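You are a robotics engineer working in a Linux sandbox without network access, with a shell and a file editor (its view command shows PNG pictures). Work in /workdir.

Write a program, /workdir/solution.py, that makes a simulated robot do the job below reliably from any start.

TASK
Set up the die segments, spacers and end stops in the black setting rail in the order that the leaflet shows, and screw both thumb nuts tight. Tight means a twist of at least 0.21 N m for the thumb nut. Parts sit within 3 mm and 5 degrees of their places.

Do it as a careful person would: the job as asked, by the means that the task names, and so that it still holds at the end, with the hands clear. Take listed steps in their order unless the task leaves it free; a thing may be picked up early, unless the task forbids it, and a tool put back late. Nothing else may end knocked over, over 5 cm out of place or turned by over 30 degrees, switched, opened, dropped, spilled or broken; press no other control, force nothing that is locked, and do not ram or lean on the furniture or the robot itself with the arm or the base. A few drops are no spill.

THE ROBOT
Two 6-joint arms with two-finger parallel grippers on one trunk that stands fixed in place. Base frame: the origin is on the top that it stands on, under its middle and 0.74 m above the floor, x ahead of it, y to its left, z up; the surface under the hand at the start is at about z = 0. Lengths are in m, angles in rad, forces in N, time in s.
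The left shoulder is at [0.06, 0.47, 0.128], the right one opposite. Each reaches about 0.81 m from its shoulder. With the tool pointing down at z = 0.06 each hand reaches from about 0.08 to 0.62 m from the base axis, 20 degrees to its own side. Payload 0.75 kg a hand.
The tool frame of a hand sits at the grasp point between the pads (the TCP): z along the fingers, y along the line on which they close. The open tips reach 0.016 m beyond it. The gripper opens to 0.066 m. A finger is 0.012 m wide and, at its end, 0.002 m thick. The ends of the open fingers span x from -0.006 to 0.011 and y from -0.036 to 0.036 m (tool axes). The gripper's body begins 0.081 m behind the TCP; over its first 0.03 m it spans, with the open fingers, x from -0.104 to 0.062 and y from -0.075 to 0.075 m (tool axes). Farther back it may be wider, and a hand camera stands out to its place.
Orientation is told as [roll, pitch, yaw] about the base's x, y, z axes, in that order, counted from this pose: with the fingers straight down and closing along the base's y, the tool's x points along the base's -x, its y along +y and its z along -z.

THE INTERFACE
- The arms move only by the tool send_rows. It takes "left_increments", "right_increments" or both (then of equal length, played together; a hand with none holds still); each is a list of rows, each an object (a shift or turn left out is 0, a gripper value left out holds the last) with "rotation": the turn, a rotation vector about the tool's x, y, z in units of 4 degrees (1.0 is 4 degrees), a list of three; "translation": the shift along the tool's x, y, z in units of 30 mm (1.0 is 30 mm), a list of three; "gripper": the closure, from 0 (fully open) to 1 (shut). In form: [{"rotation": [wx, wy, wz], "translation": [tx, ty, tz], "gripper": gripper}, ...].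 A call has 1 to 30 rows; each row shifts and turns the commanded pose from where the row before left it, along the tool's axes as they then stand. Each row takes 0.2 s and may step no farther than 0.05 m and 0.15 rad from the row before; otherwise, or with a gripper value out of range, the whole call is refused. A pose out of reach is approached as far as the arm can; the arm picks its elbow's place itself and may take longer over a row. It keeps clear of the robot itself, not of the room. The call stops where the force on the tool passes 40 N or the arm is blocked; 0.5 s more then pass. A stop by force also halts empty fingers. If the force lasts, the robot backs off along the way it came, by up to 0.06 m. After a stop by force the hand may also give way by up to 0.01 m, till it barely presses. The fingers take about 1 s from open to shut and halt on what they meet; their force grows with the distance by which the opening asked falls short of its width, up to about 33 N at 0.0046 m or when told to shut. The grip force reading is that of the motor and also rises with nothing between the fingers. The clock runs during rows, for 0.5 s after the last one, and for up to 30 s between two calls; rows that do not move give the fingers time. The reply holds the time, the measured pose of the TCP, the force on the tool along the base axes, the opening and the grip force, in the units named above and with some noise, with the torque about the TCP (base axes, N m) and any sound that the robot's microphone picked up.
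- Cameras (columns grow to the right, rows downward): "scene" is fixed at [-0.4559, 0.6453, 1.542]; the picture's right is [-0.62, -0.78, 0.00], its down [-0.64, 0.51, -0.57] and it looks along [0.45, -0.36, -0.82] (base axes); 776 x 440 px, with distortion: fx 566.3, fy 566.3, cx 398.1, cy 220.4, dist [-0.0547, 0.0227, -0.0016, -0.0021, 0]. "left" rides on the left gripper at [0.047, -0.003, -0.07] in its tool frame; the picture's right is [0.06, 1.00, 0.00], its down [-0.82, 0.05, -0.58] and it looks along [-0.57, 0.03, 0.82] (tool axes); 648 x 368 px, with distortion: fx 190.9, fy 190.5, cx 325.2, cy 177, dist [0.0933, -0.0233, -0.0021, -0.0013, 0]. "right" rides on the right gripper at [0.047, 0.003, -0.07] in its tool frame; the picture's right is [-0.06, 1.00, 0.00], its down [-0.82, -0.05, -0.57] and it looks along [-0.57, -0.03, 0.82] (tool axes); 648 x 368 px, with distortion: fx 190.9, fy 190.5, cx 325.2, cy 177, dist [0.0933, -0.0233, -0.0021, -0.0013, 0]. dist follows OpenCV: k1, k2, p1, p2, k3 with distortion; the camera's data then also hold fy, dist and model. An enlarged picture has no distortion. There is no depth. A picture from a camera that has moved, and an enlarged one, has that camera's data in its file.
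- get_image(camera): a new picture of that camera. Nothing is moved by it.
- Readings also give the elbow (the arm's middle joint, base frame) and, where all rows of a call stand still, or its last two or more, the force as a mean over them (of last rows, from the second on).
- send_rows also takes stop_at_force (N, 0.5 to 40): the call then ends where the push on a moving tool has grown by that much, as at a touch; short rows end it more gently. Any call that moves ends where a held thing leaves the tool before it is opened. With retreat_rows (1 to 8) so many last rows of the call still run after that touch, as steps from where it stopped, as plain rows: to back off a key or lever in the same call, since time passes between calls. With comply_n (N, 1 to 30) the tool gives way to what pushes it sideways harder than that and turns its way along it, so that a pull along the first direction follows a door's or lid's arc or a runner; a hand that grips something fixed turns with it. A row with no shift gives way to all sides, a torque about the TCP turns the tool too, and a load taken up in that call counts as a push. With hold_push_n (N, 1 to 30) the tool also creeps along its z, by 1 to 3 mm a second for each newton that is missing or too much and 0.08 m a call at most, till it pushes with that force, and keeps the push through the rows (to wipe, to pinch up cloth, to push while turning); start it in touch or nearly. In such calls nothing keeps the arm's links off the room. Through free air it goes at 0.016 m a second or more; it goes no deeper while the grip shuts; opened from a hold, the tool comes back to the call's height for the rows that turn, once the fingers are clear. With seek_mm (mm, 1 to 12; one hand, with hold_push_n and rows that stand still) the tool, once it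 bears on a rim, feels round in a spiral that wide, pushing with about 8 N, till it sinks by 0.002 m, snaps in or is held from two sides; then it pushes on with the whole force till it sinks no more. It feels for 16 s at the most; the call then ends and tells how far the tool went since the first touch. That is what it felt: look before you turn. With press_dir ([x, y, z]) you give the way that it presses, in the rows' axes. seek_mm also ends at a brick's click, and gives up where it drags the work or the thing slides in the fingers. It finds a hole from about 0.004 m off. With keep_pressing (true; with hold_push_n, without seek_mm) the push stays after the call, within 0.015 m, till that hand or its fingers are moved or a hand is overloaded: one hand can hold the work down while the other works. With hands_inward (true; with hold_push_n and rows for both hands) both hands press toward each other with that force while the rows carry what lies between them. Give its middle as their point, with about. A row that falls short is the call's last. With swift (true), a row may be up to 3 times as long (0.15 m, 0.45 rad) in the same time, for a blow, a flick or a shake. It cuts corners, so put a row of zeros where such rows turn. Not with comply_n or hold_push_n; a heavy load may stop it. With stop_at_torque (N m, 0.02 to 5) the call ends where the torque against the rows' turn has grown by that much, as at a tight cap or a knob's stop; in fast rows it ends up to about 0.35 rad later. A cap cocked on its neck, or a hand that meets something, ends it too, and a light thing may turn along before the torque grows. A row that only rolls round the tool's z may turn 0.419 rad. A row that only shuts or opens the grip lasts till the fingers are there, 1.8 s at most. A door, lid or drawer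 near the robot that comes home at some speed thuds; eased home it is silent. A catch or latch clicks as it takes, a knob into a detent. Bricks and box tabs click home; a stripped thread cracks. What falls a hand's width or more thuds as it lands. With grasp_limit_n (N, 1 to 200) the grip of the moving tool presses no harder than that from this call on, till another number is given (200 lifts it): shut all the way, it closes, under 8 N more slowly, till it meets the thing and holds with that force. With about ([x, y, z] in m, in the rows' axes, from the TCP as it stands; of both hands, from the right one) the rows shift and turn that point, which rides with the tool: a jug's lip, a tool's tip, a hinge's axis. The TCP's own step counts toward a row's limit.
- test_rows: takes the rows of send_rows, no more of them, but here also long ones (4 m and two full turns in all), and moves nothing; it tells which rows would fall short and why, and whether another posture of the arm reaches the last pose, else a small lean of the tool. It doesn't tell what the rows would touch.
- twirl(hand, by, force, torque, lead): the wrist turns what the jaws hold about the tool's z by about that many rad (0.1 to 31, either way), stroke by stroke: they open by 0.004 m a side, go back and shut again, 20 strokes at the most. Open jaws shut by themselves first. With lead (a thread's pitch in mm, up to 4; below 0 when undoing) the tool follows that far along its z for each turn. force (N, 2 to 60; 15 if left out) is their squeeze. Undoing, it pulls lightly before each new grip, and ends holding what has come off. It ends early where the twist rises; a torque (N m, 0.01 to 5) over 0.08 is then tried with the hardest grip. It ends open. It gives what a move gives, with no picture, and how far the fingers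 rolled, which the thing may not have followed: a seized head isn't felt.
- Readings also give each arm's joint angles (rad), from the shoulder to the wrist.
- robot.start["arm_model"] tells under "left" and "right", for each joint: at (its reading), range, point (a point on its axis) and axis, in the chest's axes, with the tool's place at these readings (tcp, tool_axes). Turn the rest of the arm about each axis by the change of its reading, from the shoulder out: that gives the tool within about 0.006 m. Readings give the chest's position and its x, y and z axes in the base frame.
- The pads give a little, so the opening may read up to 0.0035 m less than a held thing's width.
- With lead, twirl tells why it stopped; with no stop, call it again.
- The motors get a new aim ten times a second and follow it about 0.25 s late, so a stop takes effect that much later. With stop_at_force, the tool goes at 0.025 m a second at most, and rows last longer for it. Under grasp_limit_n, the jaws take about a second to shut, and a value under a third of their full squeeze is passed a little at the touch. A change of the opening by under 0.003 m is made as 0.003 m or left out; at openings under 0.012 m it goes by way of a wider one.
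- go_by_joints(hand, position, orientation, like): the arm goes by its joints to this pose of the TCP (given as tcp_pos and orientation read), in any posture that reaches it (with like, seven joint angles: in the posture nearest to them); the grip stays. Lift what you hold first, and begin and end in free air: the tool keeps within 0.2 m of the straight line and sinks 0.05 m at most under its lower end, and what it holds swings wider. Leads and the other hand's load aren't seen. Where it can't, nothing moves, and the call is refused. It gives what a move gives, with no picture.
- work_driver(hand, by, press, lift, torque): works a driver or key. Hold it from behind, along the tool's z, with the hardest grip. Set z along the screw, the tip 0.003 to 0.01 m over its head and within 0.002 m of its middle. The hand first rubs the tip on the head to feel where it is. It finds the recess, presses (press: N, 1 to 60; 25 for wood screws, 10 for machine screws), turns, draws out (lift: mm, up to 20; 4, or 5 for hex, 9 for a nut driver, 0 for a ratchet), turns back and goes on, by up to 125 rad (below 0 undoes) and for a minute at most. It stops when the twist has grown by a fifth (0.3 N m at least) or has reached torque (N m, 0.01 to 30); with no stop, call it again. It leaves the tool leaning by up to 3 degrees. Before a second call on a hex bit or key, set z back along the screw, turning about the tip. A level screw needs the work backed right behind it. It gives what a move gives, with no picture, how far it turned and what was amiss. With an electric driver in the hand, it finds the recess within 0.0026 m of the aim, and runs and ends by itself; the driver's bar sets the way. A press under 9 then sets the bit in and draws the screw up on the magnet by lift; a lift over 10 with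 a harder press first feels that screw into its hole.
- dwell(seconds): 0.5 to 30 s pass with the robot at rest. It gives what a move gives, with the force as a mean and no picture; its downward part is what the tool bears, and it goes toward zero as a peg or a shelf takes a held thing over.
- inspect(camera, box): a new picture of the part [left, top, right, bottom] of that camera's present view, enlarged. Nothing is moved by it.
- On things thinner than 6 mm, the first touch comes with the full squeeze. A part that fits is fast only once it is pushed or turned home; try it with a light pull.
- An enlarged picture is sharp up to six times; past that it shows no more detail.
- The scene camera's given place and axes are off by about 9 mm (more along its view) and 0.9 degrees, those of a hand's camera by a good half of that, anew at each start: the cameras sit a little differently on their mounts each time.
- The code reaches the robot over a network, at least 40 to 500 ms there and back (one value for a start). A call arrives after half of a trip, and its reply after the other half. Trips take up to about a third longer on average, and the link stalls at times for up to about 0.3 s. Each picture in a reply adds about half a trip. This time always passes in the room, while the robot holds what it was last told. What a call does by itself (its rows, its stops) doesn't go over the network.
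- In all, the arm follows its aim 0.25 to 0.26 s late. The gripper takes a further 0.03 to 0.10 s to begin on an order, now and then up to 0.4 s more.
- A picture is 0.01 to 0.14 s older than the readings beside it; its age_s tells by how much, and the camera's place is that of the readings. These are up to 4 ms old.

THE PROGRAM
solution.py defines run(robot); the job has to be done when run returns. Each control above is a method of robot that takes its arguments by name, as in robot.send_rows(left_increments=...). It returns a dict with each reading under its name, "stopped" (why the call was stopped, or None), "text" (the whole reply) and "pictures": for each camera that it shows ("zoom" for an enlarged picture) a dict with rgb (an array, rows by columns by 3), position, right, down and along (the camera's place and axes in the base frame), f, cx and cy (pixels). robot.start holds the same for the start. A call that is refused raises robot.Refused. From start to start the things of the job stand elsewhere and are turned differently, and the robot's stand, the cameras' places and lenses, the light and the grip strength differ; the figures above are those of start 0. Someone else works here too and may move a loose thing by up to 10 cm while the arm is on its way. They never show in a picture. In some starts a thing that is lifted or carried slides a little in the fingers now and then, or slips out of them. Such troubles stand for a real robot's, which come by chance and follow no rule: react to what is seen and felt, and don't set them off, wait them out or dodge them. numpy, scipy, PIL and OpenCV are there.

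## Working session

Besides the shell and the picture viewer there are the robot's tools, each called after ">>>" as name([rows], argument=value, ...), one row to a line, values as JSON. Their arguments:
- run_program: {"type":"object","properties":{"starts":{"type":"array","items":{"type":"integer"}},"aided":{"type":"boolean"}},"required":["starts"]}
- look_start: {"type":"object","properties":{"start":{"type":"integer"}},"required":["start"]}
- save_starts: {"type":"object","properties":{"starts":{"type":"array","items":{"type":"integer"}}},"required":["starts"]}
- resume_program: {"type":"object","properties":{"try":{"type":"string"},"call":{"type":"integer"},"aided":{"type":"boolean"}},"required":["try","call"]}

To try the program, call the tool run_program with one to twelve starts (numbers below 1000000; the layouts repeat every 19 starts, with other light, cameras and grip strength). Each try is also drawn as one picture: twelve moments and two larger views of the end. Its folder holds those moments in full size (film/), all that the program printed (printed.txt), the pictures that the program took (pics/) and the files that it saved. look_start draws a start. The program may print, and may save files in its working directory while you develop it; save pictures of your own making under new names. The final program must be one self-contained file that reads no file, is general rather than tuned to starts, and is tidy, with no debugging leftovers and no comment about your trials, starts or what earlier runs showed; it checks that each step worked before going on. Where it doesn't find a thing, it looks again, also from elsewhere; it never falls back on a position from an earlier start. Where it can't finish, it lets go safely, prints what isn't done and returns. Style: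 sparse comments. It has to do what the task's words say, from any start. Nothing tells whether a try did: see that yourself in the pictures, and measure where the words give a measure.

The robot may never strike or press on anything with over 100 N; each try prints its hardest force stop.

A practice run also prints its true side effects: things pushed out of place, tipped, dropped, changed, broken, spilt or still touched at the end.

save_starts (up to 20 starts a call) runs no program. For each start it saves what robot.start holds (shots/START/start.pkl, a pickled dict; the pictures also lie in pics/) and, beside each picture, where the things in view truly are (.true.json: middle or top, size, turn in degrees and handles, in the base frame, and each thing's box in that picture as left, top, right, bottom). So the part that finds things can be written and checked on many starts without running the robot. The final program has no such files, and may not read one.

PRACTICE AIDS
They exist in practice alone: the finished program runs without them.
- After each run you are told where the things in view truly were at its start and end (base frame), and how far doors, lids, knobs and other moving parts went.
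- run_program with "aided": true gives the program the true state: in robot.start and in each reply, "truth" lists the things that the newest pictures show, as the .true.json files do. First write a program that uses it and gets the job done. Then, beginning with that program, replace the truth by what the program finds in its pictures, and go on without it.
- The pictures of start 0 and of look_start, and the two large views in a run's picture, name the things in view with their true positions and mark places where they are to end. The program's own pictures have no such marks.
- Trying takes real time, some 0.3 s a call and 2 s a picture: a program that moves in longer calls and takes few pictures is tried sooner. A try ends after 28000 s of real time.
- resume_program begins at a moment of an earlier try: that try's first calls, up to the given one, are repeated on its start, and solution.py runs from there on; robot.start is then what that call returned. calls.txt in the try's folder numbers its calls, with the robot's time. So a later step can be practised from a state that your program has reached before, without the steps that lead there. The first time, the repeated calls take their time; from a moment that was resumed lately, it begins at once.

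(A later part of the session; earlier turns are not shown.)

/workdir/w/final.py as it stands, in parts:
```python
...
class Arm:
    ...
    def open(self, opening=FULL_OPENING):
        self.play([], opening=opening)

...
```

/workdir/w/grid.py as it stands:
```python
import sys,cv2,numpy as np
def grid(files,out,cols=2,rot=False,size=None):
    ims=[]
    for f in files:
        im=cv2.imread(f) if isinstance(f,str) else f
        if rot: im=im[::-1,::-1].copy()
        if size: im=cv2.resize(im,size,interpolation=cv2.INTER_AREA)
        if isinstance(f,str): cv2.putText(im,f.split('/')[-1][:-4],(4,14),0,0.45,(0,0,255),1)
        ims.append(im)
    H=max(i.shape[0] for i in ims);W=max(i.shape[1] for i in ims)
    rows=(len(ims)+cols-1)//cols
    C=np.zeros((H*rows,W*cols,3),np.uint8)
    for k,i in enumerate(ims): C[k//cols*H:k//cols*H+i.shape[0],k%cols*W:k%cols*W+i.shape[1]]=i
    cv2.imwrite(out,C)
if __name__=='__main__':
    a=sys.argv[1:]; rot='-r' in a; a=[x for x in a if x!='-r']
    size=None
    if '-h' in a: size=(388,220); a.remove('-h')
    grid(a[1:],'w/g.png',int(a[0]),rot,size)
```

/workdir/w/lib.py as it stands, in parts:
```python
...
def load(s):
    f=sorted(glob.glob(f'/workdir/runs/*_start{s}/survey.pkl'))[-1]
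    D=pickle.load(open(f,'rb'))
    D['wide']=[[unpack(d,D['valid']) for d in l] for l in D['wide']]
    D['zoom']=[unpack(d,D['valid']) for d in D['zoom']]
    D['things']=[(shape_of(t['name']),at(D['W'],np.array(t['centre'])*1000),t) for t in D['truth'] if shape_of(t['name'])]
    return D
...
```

```bash
cd /workdir && cat w/src/b_shapes.py; cat w/dev.py; cat w/r10.py; cat w/lib.py
```

```text
# ---------------------------------------------------------------- shapes

ASPECTS = sphere(250)


def mirrored(half):
    return half + [(-y, z) for y, z in half[::-1] if y]


def circle(radius, z, count=16, x=0.0, y=0.0):
    angles = (np.arange(count) + 0.5) * 2 * np.pi / count
    return [(x + radius * np.cos(a), y + radius * np.sin(a), z) for a in angles]


class Shape:
    """Convex solids for hiding and collisions, edges for fitting, and paint for telling apart."""

    def __init__(self, name, colour="dark"):
        self.name, self.colour = name, colour
        self.band, self.lean = None, 0.0
        self.marked = lambda points, normals: np.zeros(len(points), bool)
        self.solids, self.corners, self.edges, self.cylinders = [], [], [], []

    def hull(self, points):
        points = np.array(points, float)
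        self.solids.append(np.unique(ConvexHull(points).equations.round(5), axis=0))
        self.corners.append(points)
        return self

    def bar(self, profile, x0, x1):
        return self.hull([(x, y, z) for x in (x0, x1) for y, z in profile])

    def box(self, xs, ys, zs):
        return self.hull(lattice(xs, ys, zs))

    def loop(self, points):
        self.edges += zip(points, points[1:] + points[:1])

    def outline(self, profile, x0, x1):
        self.edges += [((x0, y, z), (x1, y, z)) for y, z in profile]
        for x in (x0, x1):
            self.loop([(x, y, z) for y, z in profile])

    @cached_property
    def bounds(self):
        corners = np.concatenate(self.corners)
        return np.array([corners.min(0), corners.max(0)])

    @cached_property
    def middle(self):
        return self.bounds.mean(0)

    @cached_property
    def radius(self):
        return norm(np.concatenate(self.corners) - self.middle).max()

    @cached_property
    def lines(self):
        return np.array(self.edges, float)

    @cached_property
    def skin(self):
        """Points on the surface, some 4 mm apart, and their normals."""
        grid = lattice(*(spread(a + 1.5, b - 1.5, 4) for a, b in self.bounds.T))
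        points, normals = [], []
        for planes in self.solids:
            for plane in planes:
                height = grid @ plane[:3] + plane[3]
                on = (grid - height[:, None] * plane[:3])[np.abs(height + 0.1) < 2]
                on = on[(on @ planes[:, :3].T + planes[:, 3]).max(1) < 0.01]
                on = on[self.distance(on + 0.3 * plane[:3]) > 0.1]
                points += list(on)
                normals += [plane[:3]] * len(on)
        return np.array(points), np.array(normals)

    @cached_property
    def cloud(self):
        return np.concatenate([self.skin[0][::3], self.lines[:, 0], self.lines.mean(1)])

    @cached_property
    def aspects(self):
        """Edge and surface points round the middle, and how much each shows from each aspect."""
        edges, ways = points_along(self.lines, np.rint(norm(self.lines[:, 1] - self.lines[:, 0]) / 4).astype(int))
        skin, normals = self.skin
        eyes = self.middle + 230 * ASPECTS
        shown = np.array([~self.hides(eye, edges) for eye in eyes])
        area = np.array([~self.hides(eye, skin) * np.maximum((unit(eye - skin) * normals).sum(1), 0) for eye in eyes])
        return edges - self.middle, ways, skin - self.middle, self.marked(skin, normals), shown, 16 * area

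    def lines_from(self, eye):
        flanks = []
        for x, y, z0, z1, radius in self.cylinders:
            towards = np.arctan2(eye[1] - y, eye[0] - x)
            half = np.arccos(radius / max(radius, np.hypot(eye[0] - x, eye[1] - y)))
            flanks += [[(x + radius * np.cos(a), y + radius * np.sin(a), z) for z in (z0, z1)]
                       for a in (towards - half, towards + half)]
        return np.concatenate([self.lines, flanks]) if flanks else self.lines

    def distance(self, points):
        return np.min([(planes[:, :3] @ points.T + planes[:, 3:]).max(0) for planes in self.solids], 0)

    def hides(self, eye, points, margin=-0.15):
        rays = points - eye
        share = np.clip(rays @ (self.middle - eye) / (rays * rays).sum(1), 0, 1)
        near = norm(eye + share[:, None] * rays - self.middle) < self.radius + 2 * abs(margin)
        hidden = np.zeros(len(points), bool)
        rays = rays[near].T
        for planes in self.solids if near.any() else ():
            slope = planes[:, :3] @ rays + 1e-9
            cut = (margin - planes[:, 3] - planes[:, :3] @ eye)[:, None] / slope
            enter = np.where(slope < 0, cut, 0).max(0, initial=0)
            hidden[near] |= enter < np.where(slope > 0, cut, 1).min(0, initial=1)
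        return hidden


class Body:
    def __init__(self, shape, T=np.eye(4), margin=-0.15):
        self.shape, self.T, self.margin = shape, T, margin

    @property
    def middle(self):
        return at(self.T, self.shape.middle)

    def hides(self, eye, points):
        back = inv(self.T)
        return self.shape.hides(at(back, eye), at(back, points), self.margin)

    def distance(self, points):
        return self.shape.distance(at(inv(self.T), points))


DIE_SIZES = {"yellow": (8, 4), "blue": (10, 6), "green": (12, 8)}  # half widths of the body and of the V
TANG = [(5.5, 0), (6.2, 0.7)]
STUD_X, STUD_TOP, FOOT_HEIGHT = 159.8, 92.0, 8.0


def make_die(colour, length):
    side, vee = DIE_SIZES[colour]
    side, end, root = side - 0.1, length / 2, 61 - 1.036 * vee
    die = Shape(f"{colour} {length} mm die segment")
    die.band, die.lean = colour, (12.9 - side) / 38
    die.marked = lambda points, normals: (np.abs(normals[:, 1]) > 0.99) & (np.abs(points[:, 2] - 49.6) < 8.4)
    shoulder = [(12.9, 15), (12.9, 22.8), (side, 26)]
    die.outline(mirrored(TANG + [(6.2, 15)] + shoulder + [(side, 61), (vee, 61), (0, root)]), -end, end)
    die.bar(mirrored(TANG + [(6.2, 50)]), -end, end).bar(mirrored(shoulder), -end, end)
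    for s in (1, -1):
        die.bar([(-s, 20), (s * side, 20), (s * side, 61), (s * vee, 61), (-s, root - 1.036)], -end, end)
        die.loop([(x * (end - 0.8), s * side, z) for x, z in ((-1, 41.2), (1, 41.2), (1, 58), (-1, 58))])
    return die


def make_spacer():
    spacer = Shape("spacer")
    spacer.outline(mirrored(TANG + [(6.2, 15), (12.9, 15), (12.9, 42.8)]), -10, 10)
    return spacer.bar(mirrored(TANG + [(6.2, 20)]), -10, 10).box((-10, 10), (-12.9, 12.9), (15, 42.8))


def make_stop():
    stop = Shape("end stop", "orange")
    stop.marked = lambda points, normals: points[:, 2] < FOOT_HEIGHT - 0.5
    block, foot = mirrored([(12.9, FOOT_HEIGHT), (12.9, 53.9)]), mirrored(TANG + [(6.2, FOOT_HEIGHT)])
    for profile, x0, x1 in ((block, -18, 18), (foot, -16.9, -9.1), (foot, 9.1, 16.9)):
        stop.bar(profile, x0, x1).outline(profile, x0, x1)
    for z in (FOOT_HEIGHT, 53.9):
        stop.loop(circle(4.8, z))
    return stop


def make_nut():
    nut = Shape("thumb nut", "yellow")
    for radius, z, count in ((14.85, 18, 24), (14.85, 6, 24), (4.3, 18, 12), (9, 0, 16), (4.3, 0, 12)):
        nut.loop(circle(radius, z, count))
    nut.cylinders += [(0, 0, 6, 18, 14.85), (0, 0, 0, 6, 9)]
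    return nut.hull(circle(14.85, 6) + circle(14.85, 18)).hull(circle(9, 0, 8) + circle(9, 7, 8))


def add_channel(shape, x0, x1, middle):
    wall = [(24, 0), (24, 27.9), (7.9, 27.9), (6.8, 26.8)]
    shape.outline([(middle + y, z) for y, z in mirrored(wall + [(6.8, 10)])], x0, x1)
    shape.box((x0, x1), (middle - 24, middle + 24), (0, 10))
    for s in (1, -1):
        shape.bar([(middle + s * y, z) for y, z in wall + [(6.8, 0)]], x0, x1)


def make_rail():
    rail = Shape("rail")
    add_channel(rail, -190, 190, 0)
    rail.edges += [((-190, -24, z), (190, -24, z)) for z in (8, 24.6)]
    rail.edges.append(((-182, -24, 28), (-182, -9, 28)))
    for x, s in itertools.product((-120, 120), (1, -1)):
        lug = [(s * 24, 0), (s * 41.8, 0), (s * 41.8, 5.8), (s * 24, 5.8)]
        rail.bar(lug, x - 13.7, x + 13.7).outline(lug, x - 13.7, x + 13.7)
    for x in (-STUD_X, STUD_X):
        rail.cylinders.append((x, 0, 30, STUD_TOP - 2, 3.95))
        rail.hull(circle(3.9, 0, 8, x) + circle(3.9, STUD_TOP - 1, 8, x))
        rail.loop(circle(3.15, STUD_TOP, 12, x))
    return rail


def add_rack(shape, x0, x1):
    floor = mirrored([(18.5, 0), (18.5, 5.8)])
    shape.box((x0, x1), (-66.5, 66.5), (-20, 5.8)).outline(floor, x0, x1)
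    for middle in (-42.5, 42.5):
        add_channel(shape, x0, x1, middle)
    return shape


@lru_cache(maxsize=None)
def make_fingers(opening):
    """The tool frame's origin lies between the fingers, 16 mm behind the middle of their tips."""
    fingers = Shape("fingers")
    tip = [(5, -0.15, 16), (-5, -0.15, 16), (5, 1.3, 16), (-5, 1.3, 16)]
    root = [(13, 4, -25), (-20, 4, -25), (13, 20, -25), (-20, 20, -25)]
    heel = [(20, 7.5, -60), (-30, 7.5, -60), (20, 34, -40), (-25, 34, -40)]
    for s in (1, -1):
        p = (np.array(tip + root + heel) + opening / 2 * EY) * (1, s, 1)
        fingers.hull(p[:8]).hull(p[4:])
        fingers.edges += [(p[0], p[1]), (p[1], p[5]), (p[2], p[6])]
    return fingers


DIES = {(colour, length): make_die(colour, length) for colour in DIE_SIZES for length in (15, 25, 40, 60)}
SPACER, STOP, NUT = make_spacer(), make_stop(), make_nut()
RAIL = Body(make_rail())
RACKS = [Body(add_rack(Shape("rack", "grey"), x, x + 250)) for x in (-470, 220)]
FIXTURE = add_rack(add_rack(make_rail(), -470, -220), 220, 470)
PARTS = [*DIES.values(), SPACER, STOP, NUT]
LEAFLET = Shape("leaflet", "white").bar([(0, 0), (135, 265), (193, 0)], -210, 210)
POST = Shape("camera post").hull(circle(48, 0) + circle(48, 700))
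PEDESTAL = Shape("arm base").hull(circle(117, 0, 8) + circle(117, 10, 8))
PEDESTAL.hull(circle(68, 0) + circle(68, 80)).hull(circle(55, 0) + circle(55, 160))
KEEP_OUT = Shape("room round an arm's base").hull(circle(108, 0, 24) + circle(108, 84, 24))
STRANGER = Shape("unknown thing").hull(circle(25, 0, 8) + circle(25, 60, 8))
TABLE = np.array([[-600, -420], [600, 380]])


# ================================================================ development only
import pickle, time, traceback, os
np.set_printoptions(suppress=True,linewidth=200,precision=1,legacy='1.25')
DEV=dict(n=0,t=0.,f=None,t0=time.time(),on=False)
def log(*a):
    s=f"{DEV['n']:4} {DEV['t']:5.0f} "+' '.join(f'{x:.2f}' if isinstance(x,float) else ' '.join(str(x).split()).replace('[ ','[').replace(' ]',']') if not isinstance(x,str) else x for x in a)
    if DEV['on']:
        with open('log.txt','a') as f: f.write(s+'\n')
    else: print(s)
class _P(pickle.Pickler):
    def persistent_id(s,o):
        if isinstance(o,Shape):
            if o.name=='fingers': return ('f',float(np.round(2*(o.corners[0][0,1]+.15),3)))
            return ('s',_shapes().index(o))
        if o is DEV.get('robot',s): return ('r',)
        if isinstance(o,type) and globals().get(o.__name__) is o and o.__module__==Shape.__module__: return ('c',o.__name__)
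class _U(pickle.Unpickler):
    def persistent_load(s,p):
        return {'f':lambda:make_fingers(p[1]),'s':lambda:_shapes()[p[1]],'r':lambda:DEV.get('robot'),'c':lambda:globals()[p[1]]}[p[0]]()
def _shapes(): return PARTS+[RAIL.shape,RACKS[0].shape,RACKS[1].shape,LEAFLET,POST,PEDESTAL,STRANGER,UPPER_LINK,LOWER_LINK,PALM,FIXTURE]
def dump(o,f):
    with open(f,'wb') as h: _P(h).dump(o)
def undump(f): return _U(open(f,'rb')).load()
def log_call(arm,control,args,r):
    DEV['n']+=1; DEV['t']=r.get('time',DEV['t'])
    if r.get('stopped') or 'out of reach' in r['text']: log('  STOP',control,r['stopped'],r['text'][:200].replace('\n',' | '))
    for l in r['text'].split('\n'):
        if 'sound' in l.lower() or 'heard' in l.lower(): log('  SOUND',l)
    if r.get('truth'): DEV['truth']=r['truth']
    with open('calls.log','a') as f: f.write(f"{DEV['n']} {DEV['t']} {arm.side} {control} {np.round(arm.tool[:3,3],2).tolist()} q {np.round(arm.q,4).tolist()} c {np.round(unchain(inv(arm.shoulder)@arm.command),4).tolist()} w {arm.opening:.1f} {r.get(arm.side+'_gripper_force')} F {arm.force.tolist()}\n")
def log_view(arm,v):
    v.n=DEV['n']; DEV['W']=arm.cal.base@inv(arm.shoulder); d=dict(v.__dict__); d['rgb']=cv2.imencode('.jpg',v.rgb,[cv2.IMWRITE_JPEG_QUALITY,99,cv2.IMWRITE_JPEG_SAMPLING_FACTOR,cv2.IMWRITE_JPEG_SAMPLING_FACTOR_444])[1]
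    d['valid']=None if v.valid is None else np.packbits(v.valid); d['tool']=arm.cal.tool(v.q); d['held']=arm.held; d['side']=arm.side
    dump(d,f'v{v.n:04}.pk')
def load_view(f):
    v=View.__new__(View); v.__dict__=undump(f); v.rgb=cv2.imdecode(v.rgb,1)
    if v.valid is not None: v.valid=np.unpackbits(v.valid).reshape(v.rgb.shape[:2]).astype(bool)
    return v
def overlay(v,bodies,others=(),gamma=.65):
    im=(255*(v.rgb[...,::-1]/255.)**gamma).astype(np.uint8).copy()
    for b,col in zip(bodies,((0,255,255),(255,0,255),(255,255,0))):
        for u in edge_points(v,b,others,5)[1]: cv2.circle(im,(int(round(u[0])),int(round(u[1]))),int(v.valid is None and b is bodies[0]),col,-1)
    return im[::-1,::-1]
def log_fit(kind,fit,guess,views,others,tool=np.eye(4)):
    R=tool[:3,:3]
    log('   ',kind,fit.shape.name[:9],'n',fit.count,'sup',float(fit.support),'moved',(fit.middle-guess.middle)@R,rotvec(fit.T@inv(guess.T))@R/DEG,'at',fit.middle)
    if DEV['on']:
        cv2.imwrite(f'o{views[0].n:04}_{kind}.jpg',overlay(views[0],[fit],others))
        dump(dict(fit=Body(fit.shape,fit.T),guess=Body(guess.shape,guess.T),others=[Body(b.shape,b.T) for b in others],views=[v.n for v in views]),f'f{views[0].n:04}_{kind}.pk')
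def log_identify(m,views,best,leaning):
    if best is None: return log('    identify none',m,leaning)
    riv=max([g.merit for g in best.fits if g.shape is not best.shape or norm(g.middle-best.middle)>3],default=0); del best.fits
    log('    identify',best.shape.name[:9],best.middle,'up',best.T[:3,2],'sup',float(best.support),'paint',float(best.paint),'merit',int(best.merit),'rival',float(riv/best.merit),leaning)
def log_rail(job,arm):
    v=arm.photo(); o=job.parts+[Body(arm.held.shape,arm.tool@arm.held.T,1)]; p=(arm.tool@arm.held.T)[:3,3]
    f=Fit(RAIL.shape,np.eye(4),[v],o,[2]*3+[.01]*3,(3,1.5,.8),p)
    log('    rail n',f.count,'sup',float(f.support),at(f.T,p)-p,rotvec(f.T)/DEG); cv2.imwrite(f'o{v.n:04}_rail.jpg',overlay(v,[f],o))
def checkpoint(job):
    DEV['steps']=DEV.get('steps',0)+1
    if DEV['steps']>STEPS: raise Failed('steps')
    dump(job,f"c{DEV['n']:04}.pk"); log('CHECKPOINT real',int(time.time()-DEV['t0']),'cpu',int(time.process_time()))
def run(robot):
    DEV.update(robot=robot,on=True); cv2.setNumThreads(1)
    try:
        if RESUME:
            job=undump(RESUME); DEV['n']=int(RESUME[-7:-3])
            for a in job.arms:
                a.note(robot.start)
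                if norm(apart(a.read,a.command)[:3])>25 or norm(apart(a.read,a.command)[3:])>.1: a.command=a.read
        else:
            job=Job(robot); succeeds(job.explore,3)
        succeeds(job.work,1); succeeds(job.wind_up,3)
        log('END', [place.shape.name for place in job.unfinished()])
    except Exception:
        log(traceback.format_exc())
    print('\n'*3000)
exec(open('/workdir/w/lib.py').read())
CASES=[('029_start20',270),('029_start20',316),('029_start20',916),('029_start20',1012)]
for s in (16,35,54,92):
    seen=[]
    for l in open(f'/workdir/runs/023_start{s}/log.txt'):
        if 'FILL green 25' in l and l.split('from')[1] not in seen and os.path.exists(f'/workdir/runs/023_start{s}/c{int(l.split()[0]):04}.pk'):
            seen.append(l.split('from')[1]); 
            if len(seen)<3: CASES.append((f'023_start{s}',int(l.split()[0])))
def cases():
    for run,c in CASES:
        job=undump(f'/workdir/runs/{run}/c{c:04}.pk'); place=job.unfinished()[0]; part=job.loose_parts(place)[0]
        yield run,c,job,place,part,job.nearest_arm(part)
def plan(job,part,arm,extra=()):
    im=np.full((400,480,3),255,np.uint8); P=lambda p:np.int32((np.atleast_2d(p)[:,:2]-(arm.base[0],-100))*(1.3,-1.3)+(240,200))
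    for b in job.obstacles():
        for c in b.shape.corners: cv2.polylines(im,[cv2.convexHull(P(at(b.T,c)))],True,(0,0,255) if b is part else (0,0,0) if b in job.parts else (160,160,160))
    cv2.polylines(im,[P(np.array([[s*600,y] for s,y in ((1,300),(1,-400),(-1,-400),(-1,300))]))],False,(0,150,0))
    for T,w in extra: t=at(T,16*EZ); cv2.arrowedLine(im,P(t)[0],P(t+w)[0],(255,0,0))
    return im
if __name__=='__main__' and len(sys.argv)==1:
  ims=[]
  for run,c,job,place,part,arm in cases():
    g=grips_for(part.shape); loose=[p for pl in job.unfinished() for p in job.loose_parts(pl)]
    r=[np.sort(grip_costs(arm,part.shape,part.T[None],g,o)[0]) for o in (job.obstacles(part),[b for b in job.obstacles(part) if b not in loose])]
    print(run,c,part.middle,'r',int(norm((part.middle-arm.base)[:2])),[(int(np.isfinite(x).sum()),round(x[0],1)) for x in r])
    ims.append(plan(job,part,arm)); cv2.putText(ims[-1],f'{run} {c}',(5,15),0,.5,(0,0,0))
  ims+=[ims[0]*0]*(-len(ims)%4); cv2.imwrite('/workdir/w/g.png',np.vstack([np.hstack(ims[i:i+4]) for i in range(0,len(ims),4)]))
import glob,pickle,sys,time
sys.path.insert(0,'/workdir/w')
from grid import grid
for _f in sorted(glob.glob('/workdir/w/src/*.py')):
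    exec(compile(open(_f).read(),_f,'exec'))
np.set_printoptions(suppress=True,linewidth=170,precision=2)
cv2.setNumThreads(1)
def unpack(d,valid):
    v=View.__new__(View)
    v.rgb=cv2.imdecode(d['rgb'],1); v.f=d['f']; v.centre=d['centre']; v.size=d['size']; v.valid=valid if d['wide'] else None
    v.T=d['T']; v.q=d['q']; v.table=d['table']
    S={'upper arm':UPPER_LINK,'forearm':LOWER_LINK,'palm':PALM}
    v.screens=[Body(S[n] if n in S else make_fingers(d.get('opening',66)),T,m) for n,T,m in d['screens']]
    return v
LEN={'short':15,'middle':25,'long':40,'longest':60}
def shape_of(name):
    w=name.split()
    if w[0] in LEN: return DIES[w[1],LEN[w[0]]]
    return {'spacer':SPACER,'end':STOP,'thumb':NUT}.get(w[0])
def load(s):
    f=sorted(glob.glob(f'/workdir/runs/*_start{s}/survey.pkl'))[-1]
    D=pickle.load(open(f,'rb'))
    D['wide']=[[unpack(d,D['valid']) for d in l] for l in D['wide']]
    D['zoom']=[unpack(d,D['valid']) for d in D['zoom']]
    D['things']=[(shape_of(t['name']),at(D['W'],np.array(t['centre'])*1000),t) for t in D['truth'] if shape_of(t['name'])]
    return D
def draw(v,bodies,col=(0,255,255),im=None,gamma=0.7,others=()):
    if im is None: im=(255*(v.rgb[...,::-1]/255.)**gamma).astype(np.uint8).copy()
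    for b in bodies:
        p,uv,n=edge_points(v,b,[o for o in others if o is not b],3)
        for u in uv: im[int(round(u[1])),int(round(u[0]))]=col
    return im
exec(compile(open('/workdir/w/dev.py').read(),'/workdir/w/dev.py','exec'))
```

```bash
cd /workdir && export OMP_NUM_THREADS=1 OPENBLAS_NUM_THREADS=1 && python3 w/r10.py && cat w/r13.py && cat w/r11.py
```

```text
029_start20 270 [-467.7 -131.3   12. ] r 131 [(1, 2.6), (1, 2.6)]
029_start20 316 [-502.9 -128.4   12.2] r 130 [(0, inf), (0, inf)]
029_start20 916 [398.4 -90.1   8. ] r 168 [(0, inf), (0, inf)]
029_start20 1012 [409.  -82.3   7.8] r 174 [(0, inf), (0, inf)]
023_start16 448 [ 437.5 -113.4   53.8] r 90 [(0, inf), (0, inf)]
023_start16 468 [439.1 -88.4  24.9] r 115 [(1, 2.3), (4, 1.0)]
023_start35 419 [ 438.  -112.9   54. ] r 91 [(0, inf), (0, inf)]
023_start35 449 [480.9 -81.6  12.3] r 129 [(0, inf), (0, inf)]
023_start54 406 [ 438.3 -113.    53.8] r 91 [(0, inf), (0, inf)]
023_start54 418 [470.3 -89.7  13.2] r 118 [(0, inf), (0, inf)]
023_start92 456 [ 437.8 -113.    54. ] r 91 [(0, inf), (0, inf)]
023_start92 467 [487.2 -80.2  12.8] r 132 [(0, inf), (0, inf)]
exec(open('/workdir/w/lib.py').read())
import re
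D=pickle.load(open('/workdir/runs/031_start35/probe.pkl','rb'))
job=undump('/workdir/runs/023_start35/c0449.pk'); H=job.arms[1].shoulder[2,3]
W=np.array([d[0] for d in D]); T=np.array([pose(H*EZ)@d[1] for d in D]); bad=np.array(['would fall' in d[3] for d in D])
tip=placed(T,np.array([[0,0,16.]]))[:,0]; out=unit(tip*(1,1,0))
def dense(w):
    f=make_fingers(w); P=[]
    for c in f.corners:
        for i in range(4): P+=list(np.linspace(c[i],c[i+4],8))
    return np.array(P)
for name,fn in (('cloud',hand_cloud),('fingers',dense)):
    P=np.array([at(t,fn(w)) for t,w in zip(T,W)]); best=[]
    for Z in range(60,125,3):
        r=np.where(P[...,2]<Z,norm(P[...,:2]),999).min(1)
        best+=[(int(((r<R)!=bad).sum()),Z,R,int(((r<R)&~bad).sum())) for R in range(100,130)]
    print(name,sorted(best)[:6])
    if name=='fingers':
        _,Z,R,_=min(best); rr=np.where(P[...,2]<Z,norm(P[...,:2]),999); r=rr.min(1); p=P[np.arange(len(P)),rr.argmin(1)]; a=np.degrees(np.arctan2(p[:,1],p[:,0]))
        for a0 in range(-60,40,10):
            m=(a>=a0)&(a<a0+10); print(a0,np.sort(r[m&~bad])[:4].round(),np.sort(r[m&bad])[-4:].round())
for run,c in (('023_start35',449),('023_start54',418),('023_start92',467),('023_start16',468),('029_start20',916)):
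    arm=undump(f'/workdir/runs/{run}/c{c:04}.pk').arms[1]; t=pose((490,-80,30),turn(z=np.pi)@DOWN); q=arm.cal.joints(t)
    print(run,'true r',norm((at(t,16*EZ)-arm.base)[:2]).round(1),'commanded r',norm(at(chain(q)[2],16*EZ)[:2]).round(1),arm.base)
import sys; sys.argv.append('x')
exec(open('/workdir/w/r10.py').read())
for s in (DIES['yellow',40],DIES['green',15],SPACER,STOP,NUT):
    g=grips_for(s); w=grip_width(s,g)[:len(g)//len(symmetries(s))].astype(int); print(s.name[:9],w[:19],w[36:55],w[72:84], grip_width(s,g[0]))
for run,c,job,place,part,arm in cases():
    loose=[p for pl in job.unfinished() for p in job.loose_parts(pl)]
    r=Route(job.arms,part.shape,place.T,[b for b in job.obstacles(part) if b not in loose]); t=time.time()
    n=len(list(r.cramped_pickings(part.T))); next(r.cramped_pickings(part.T),0); print(run,c,n,round(time.time()-t,1),*(DEV['pick'] if n else ()))
```

View /workdir/w/g.png

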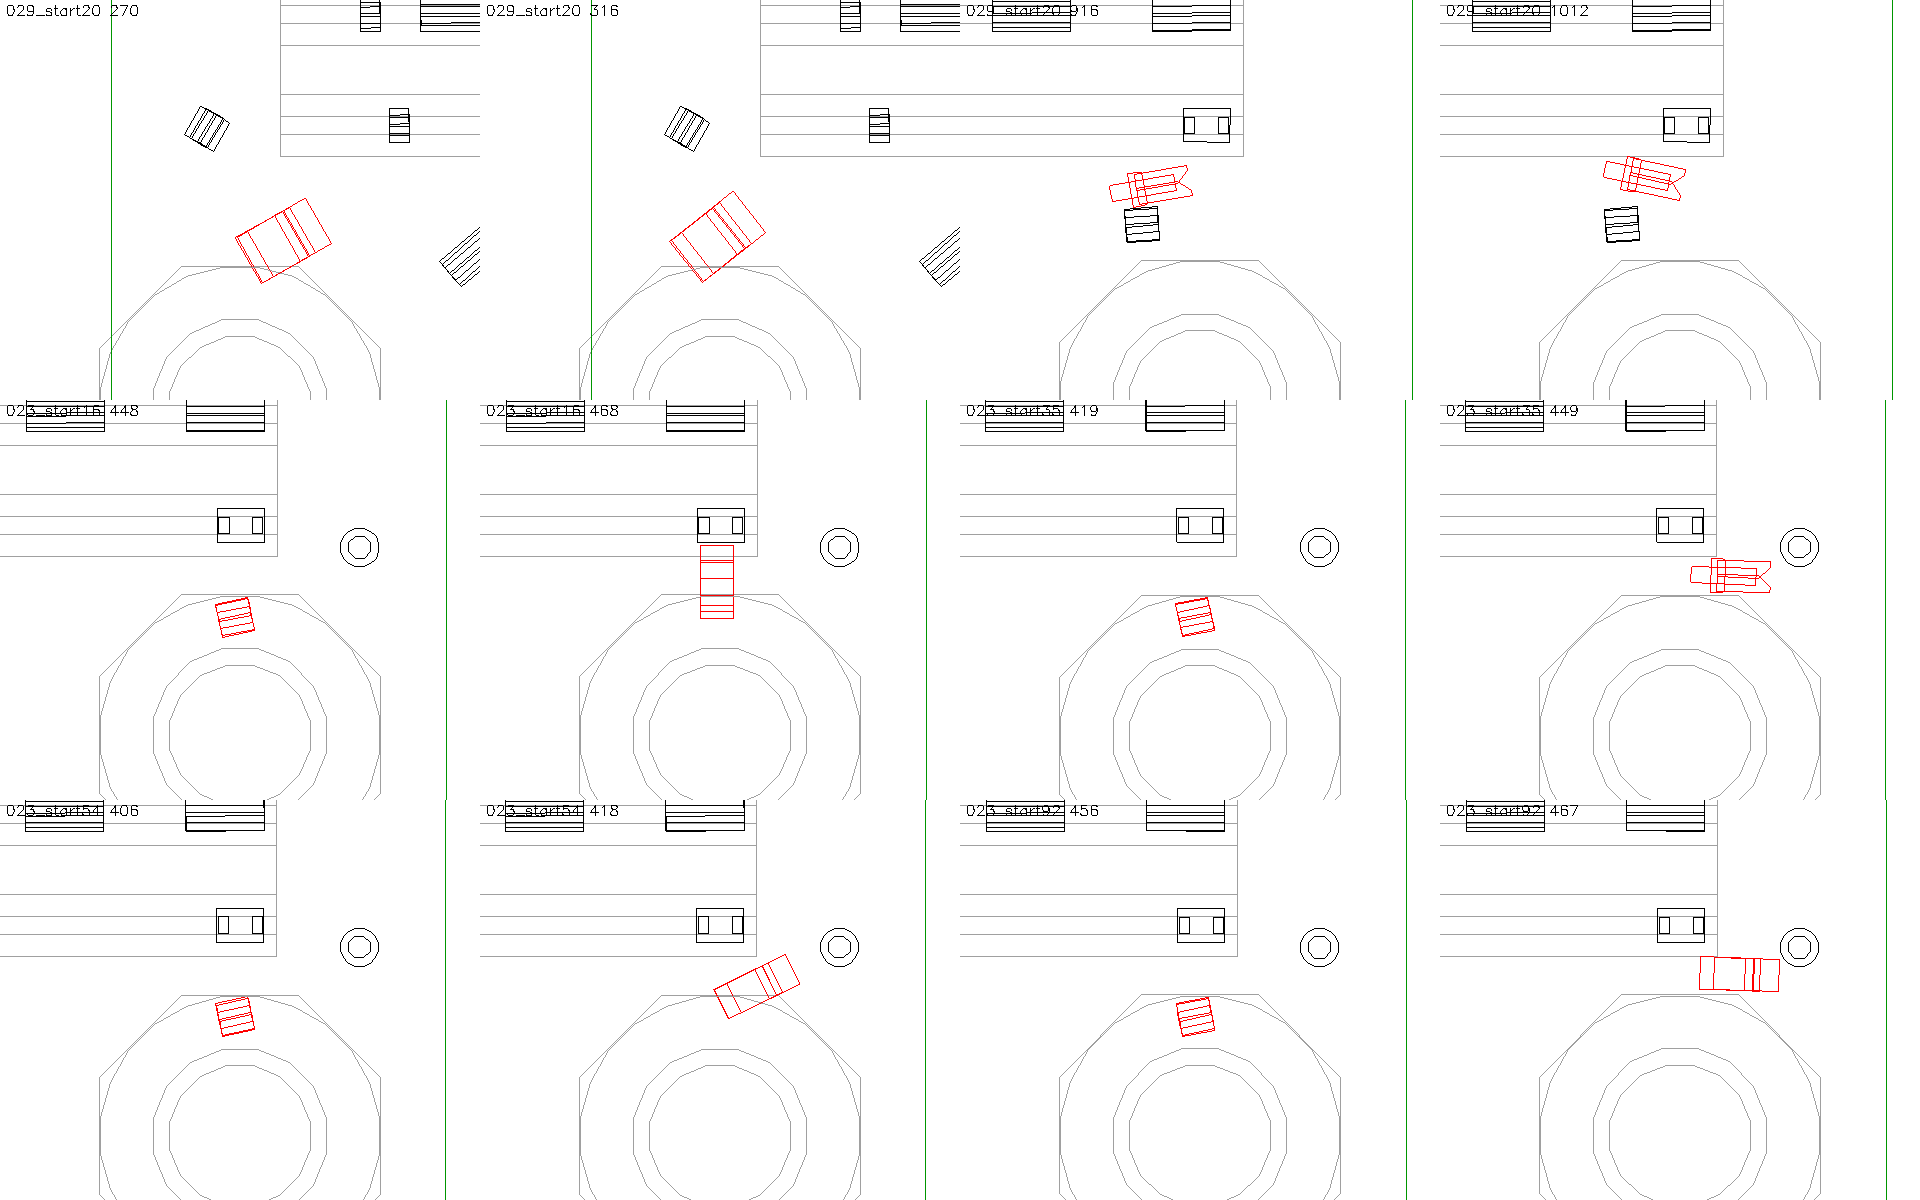

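```bash
cd /workdir && for s in 16 35 54 92; do echo == $s; grep -A6 "FILL green 25" runs/023_start$s/log.txt | cut -c1-170 | grep -v "settle\|CHECKPOINT" | head -12; done; cat w/lf.sh; ls runs/031_start35 | head; cat w/extra_probe.py 2>/dev/null | head -40
```

```text
== 16
 448   625 FILL green 25 mm die segment [87.4 0. 13.] from [437.5 -113.4 53.8] up [0. -0. 1.]
 448   625 TROUBLE the green 25 mm die segment cannot be reached
 459   651   vanished green 25 mm die segment [437.5 -113.4 53.8] [0.0, 0.0, 0.6103896103896104]
 459   651     identify green 25  [439.5 -102.2 34.2] up [-0. 1. -0.] sup 0.12 paint 0.69 merit -70 rival 3.22 upright
 459   651     identify green 25  [439.5 -102.2 34.2] up [-0. 1. -0.] sup 0.12 paint 0.69 merit -70 rival 3.22 upright
 459   651   stock 17 missing ['green 25 mm die segment'] strangers [(array([440.4, -81.7, 31.3]), 735.5)]
--
 468   671 FILL green 25 mm die segment [87.4 0. 13.] from [439.1 -88.4 24.9] up [-0. 0.7 0.7]
 471   689   picking right cost 5.74 grip z [0. 0.3 -0.9] y [-1. 0. 0.]
 471   689   CLEAR end stop
 473   695   picking right cost 0.83 grip z [0. 0. -1.] y [0. 1. 0.]
 478   702     refit end stop n 200 sup 0.97 moved [-0.5 -0.6 -0.] [0.2 0.1 0.3] at [441.4 -43.1 47.4]
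== 35
 419   640 FILL green 25 mm die segment [87.4 0. 13.] from [438. -112.9 54.] up [0. 0. 1.]
 419   640 TROUBLE the green 25 mm die segment cannot be reached
 430   668     identify yellow 25 [481.2 -83.7 12.2] up [1. -0.1 0.] sup 0.42 paint 0.64 merit 4226 rival 0.84 upright
 430   668     identify yellow 25 [481.2 -83.7 12.2] up [1. -0.1 0.] sup 0.42 paint 0.64 merit 4226 rival 0.84 upright
 430   668   stock 18 missing [] strangers [(array([493.5, -82.4, 19.9]), 173.5)]
 430   668 FILL green 25 mm die segment [87.4 0. 13.] from [438. -112.9 54.] up [0. 0. 1.]
 430   668 TROUBLE the green 25 mm die segment cannot be reached
 439   692   stock 18 missing [] strangers [(array([495.3, -72.4, 25.1]), 110.5), (array([456.8, -81.5, 14.2]), 51.5), (array([405.4, -4.6, 52.6]), 31.5), (array([288.1, 
 439   692 FILL green 25 mm die segment [87.4 0. 13.] from [438. -112.9 54.] up [0. 0. 1.]
 439   692 TROUBLE the green 25 mm die segment cannot be reached
 449   718   vanished green 25 mm die segment [438. -112.9 54.] [0.0, 0.24675324675324675, 0.7402597402597403]
 449   718     identify green 25  [480.9 -81.6 12.3] up [1. -0. -0.] sup 0.69 paint 0.62 merit 16348 rival 0.81 upright
== 54
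 406   603 FILL green 25 mm die segment [87.4 0. 13.] from [438.3 -113. 53.8] up [0. -0. 1.]
 406   603 TROUBLE the green 25 mm die segment cannot be reached
 418   629     identify green 25  [470.3 -89.7 13.2] up [-0.9 -0.4 -0.] sup 0.62 paint 0.91 merit 16665 rival 0.55 upright
 418   629   stock 18 missing [] strangers []
 418   629 FILL green 25 mm die segment [87.4 0. 13.] from [470.3 -89.7 13.2] up [-0.9 -0.4 -0.]
 428   644 TROUBLE the green 25 mm die segment cannot be reached
 438   662   stock 18 missing [] strangers []
 438   662 FILL green 25 mm die segment [87.4 0. 13.] from [470.3 -89.7 13.2] up [-0.9 -0.4 -0.]
 448   674 TROUBLE the green 25 mm die segment cannot be reached
 458   690   stock 18 missing [] strangers [(array([417.3, 5.7, 36.3]), 49.5)]
 458   690 FILL green 25 mm die segment [87.4 0. 13.] from [470.3 -89.7 13.2] up [-0.9 -0.4 -0.]
 468   702 TROUBLE the green 25 mm die segment cannot be reached
== 92
 456   727 FILL green 25 mm die segment [87.4 0. 13.] from [437.8 -113. 54.] up [0. 0. 1.]
 456   727 TROUBLE the green 25 mm die segment cannot be reached
 467   755     identify green 25  [487.2 -80.2 12.8] up [-1. 0. -0.] sup 0.66 paint 1.05 merit 10539 rival 0.28 upright
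 467   755   stock 18 missing [] strangers []
 467   755 FILL green 25 mm die segment [87.4 0. 13.] from [487.2 -80.2 12.8] up [-1. 0. -0.]
 473   770   PUSH right [535.1 -83.5 28.2] [-0.3 -0.3 -0.9] [-43.2 8.6 0.]
 490   808     identify green 25  [448.2 -79.7 13.7] up [-1. -0. -0.] sup 0.54 paint 1.08 merit 14628 rival 0.55 upright
 490   808   stock 18 missing [] strangers []
--
 490   808 FILL green 25 mm die segment [87.4 0. 13.] from [448.2 -79.7 13.7] up [-1. -0. -0.]
 490   808 TROUBLE the green 25 mm die segment cannot be reached
 499   832   stock 18 missing [] strangers [(array([442.8, 10. , 28.]), 54.0)]
#!/bin/bash
grep -v "settle\|dip\|CHECK\|stock\|destination\| to \[" /workdir/runs/$1/log.txt | awk -v a=${2:-0} -v b=${3:-9999} '$1>=a && $1<=b || $1+0==0' | sed -E 's/ mm die segment//g; s/(FILL [a-z]+ ?[a-z0-9]*) \[[^]]*\]/\1/; s/; the commanded pose.*//; s/ +/ /g' | cut -c1-${4:-140}
calls.log
calls.txt
film
film.png
log.txt
pics
printed.txt
probe.pkl
solution.py
```

```bash
cd /workdir && ls w/*.py | tr '\n' ' '; cat w/q4.py; cat w/vv.py; python3 - <<'E'
import pickle
D=pickle.load(open('/workdir/runs/031_start35/probe.pkl','rb'))
print(len(D)); 
from collections import Counter
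import re
print(Counter(re.sub(r'[-\d.]+','#',d[3])[:260] for d in D).most_common(10))
E
```

```text
w/base.py w/c1.py w/c2.py w/d1.py w/dev.py w/ed.py w/extra_drop.py w/f1.py w/f2.py w/f3.py w/f4.py w/fin.py w/final.py w/fr.py w/geo.py w/grid.py w/k1.py w/k2.py w/k3.py w/lg.py w/lib.py w/m1.py w/mont.py w/p1.py w/plot.py w/pv.py w/q1.py w/q2.py w/q3.py w/q4.py w/q5.py w/q6.py w/q7.py w/q8.py w/q9.py w/r1.py w/r10.py w/r11.py w/r12.py w/r13.py w/r2.py w/r3.py w/r4.py w/r5.py w/r6.py w/r7.py w/r8.py w/r9.py w/s1.py w/s2.py w/s3.py w/s4.py w/s5.py w/sm.py w/t_survey.py w/tr.py w/v1.py w/v2.py w/vv.py exec(open('/workdir/w/lib.py').read())
import subprocess
# q4.py RUN x y z radius from to : crops round a point
R='/workdir/runs/'+sys.argv[1]+'/'; p=np.array([float(a) for a in sys.argv[2:5]]); rad=float(sys.argv[5]); a,b=int(sys.argv[6]),int(sys.argv[7])
vs=[load_view(f) for f in sorted(glob.glob(R+'v*.pk')) if a<=int(f[-7:-3])<=b]
vs=[v for v in vs if v.sees(p+8*sphere(8)).all()]
vs.sort(key=lambda v:-v.f/norm(p-v.eye)); ch=[]
for v in vs:
    if all(unit(v.eye-p)@unit(c.eye-p)<.97 for c in ch): ch.append(v)
ims=[]
for v in ch[:int(sys.argv[8]) if len(sys.argv)>8 else 6]:
    u=v.project(p); r=rad*v.f/norm(p-v.eye); M=np.array([[180/r,0,180-u[0]*180/r],[0,180/r,180-u[1]*180/r]])
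    im=cv2.warpAffine((255*(v.rgb[...,::-1]/255.)**.6).astype(np.uint8),M,(360,360),flags=cv2.INTER_CUBIC)
    cv2.imwrite(f'/tmp/{v.n}.png',im[::-1,::-1]); ims.append(f'/tmp/{v.n}.png')
subprocess.run(['python3','/workdir/w/grid.py','3']+ims)
# show stored views: vv.py RUN cols n...
exec(open('/workdir/w/lib.py').read())
import subprocess
R='/workdir/runs/'+sys.argv[1]+'/'; ims=[]
for n in sys.argv[3:]:
    o=glob.glob(R+f'o{int(n):04}_*.jpg')
    im=cv2.imread(o[0]) if o else overlay(load_view(R+f'v{int(n):04}.pk'),[])
    cv2.imwrite(f'/tmp/{n}.png',im); ims.append(f'/tmp/{n}.png')
subprocess.run(['python3','/workdir/w/grid.py',sys.argv[2]]+ims)
700
[("right hand would fall short: row # (row #: the arm would meet the robot's body; short by # m and # rad; no clear posture reaches the last pose from here)", 312), ('every row is in reach', 300), ("right hand would fall short: row # (row #: the arm would meet the robot's body; short by # m and # rad; no clear posture reaches the last pose from here; it does with the tool turned by [#, #, #] rad about the base axes)", 88)]
```

```bash
cd /workdir && export OMP_NUM_THREADS=1 OPENBLAS_NUM_THREADS=1 && python3 w/q4.py 023_start35 438 -113 50 90 0 419 6; ls runs | grep -E "start(16|35|54|73|92|111)$" | tr '\n' ' '; ls shots/16 2>/dev/null
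```

```text
008_start16 014_start16 020_start16 021_start111 021_start16 021_start35 021_start54 021_start73 021_start92 022_start16 023_start16 023_start35 023_start54 023_start92 030_start35 031_start35 pics
start.pkl
```

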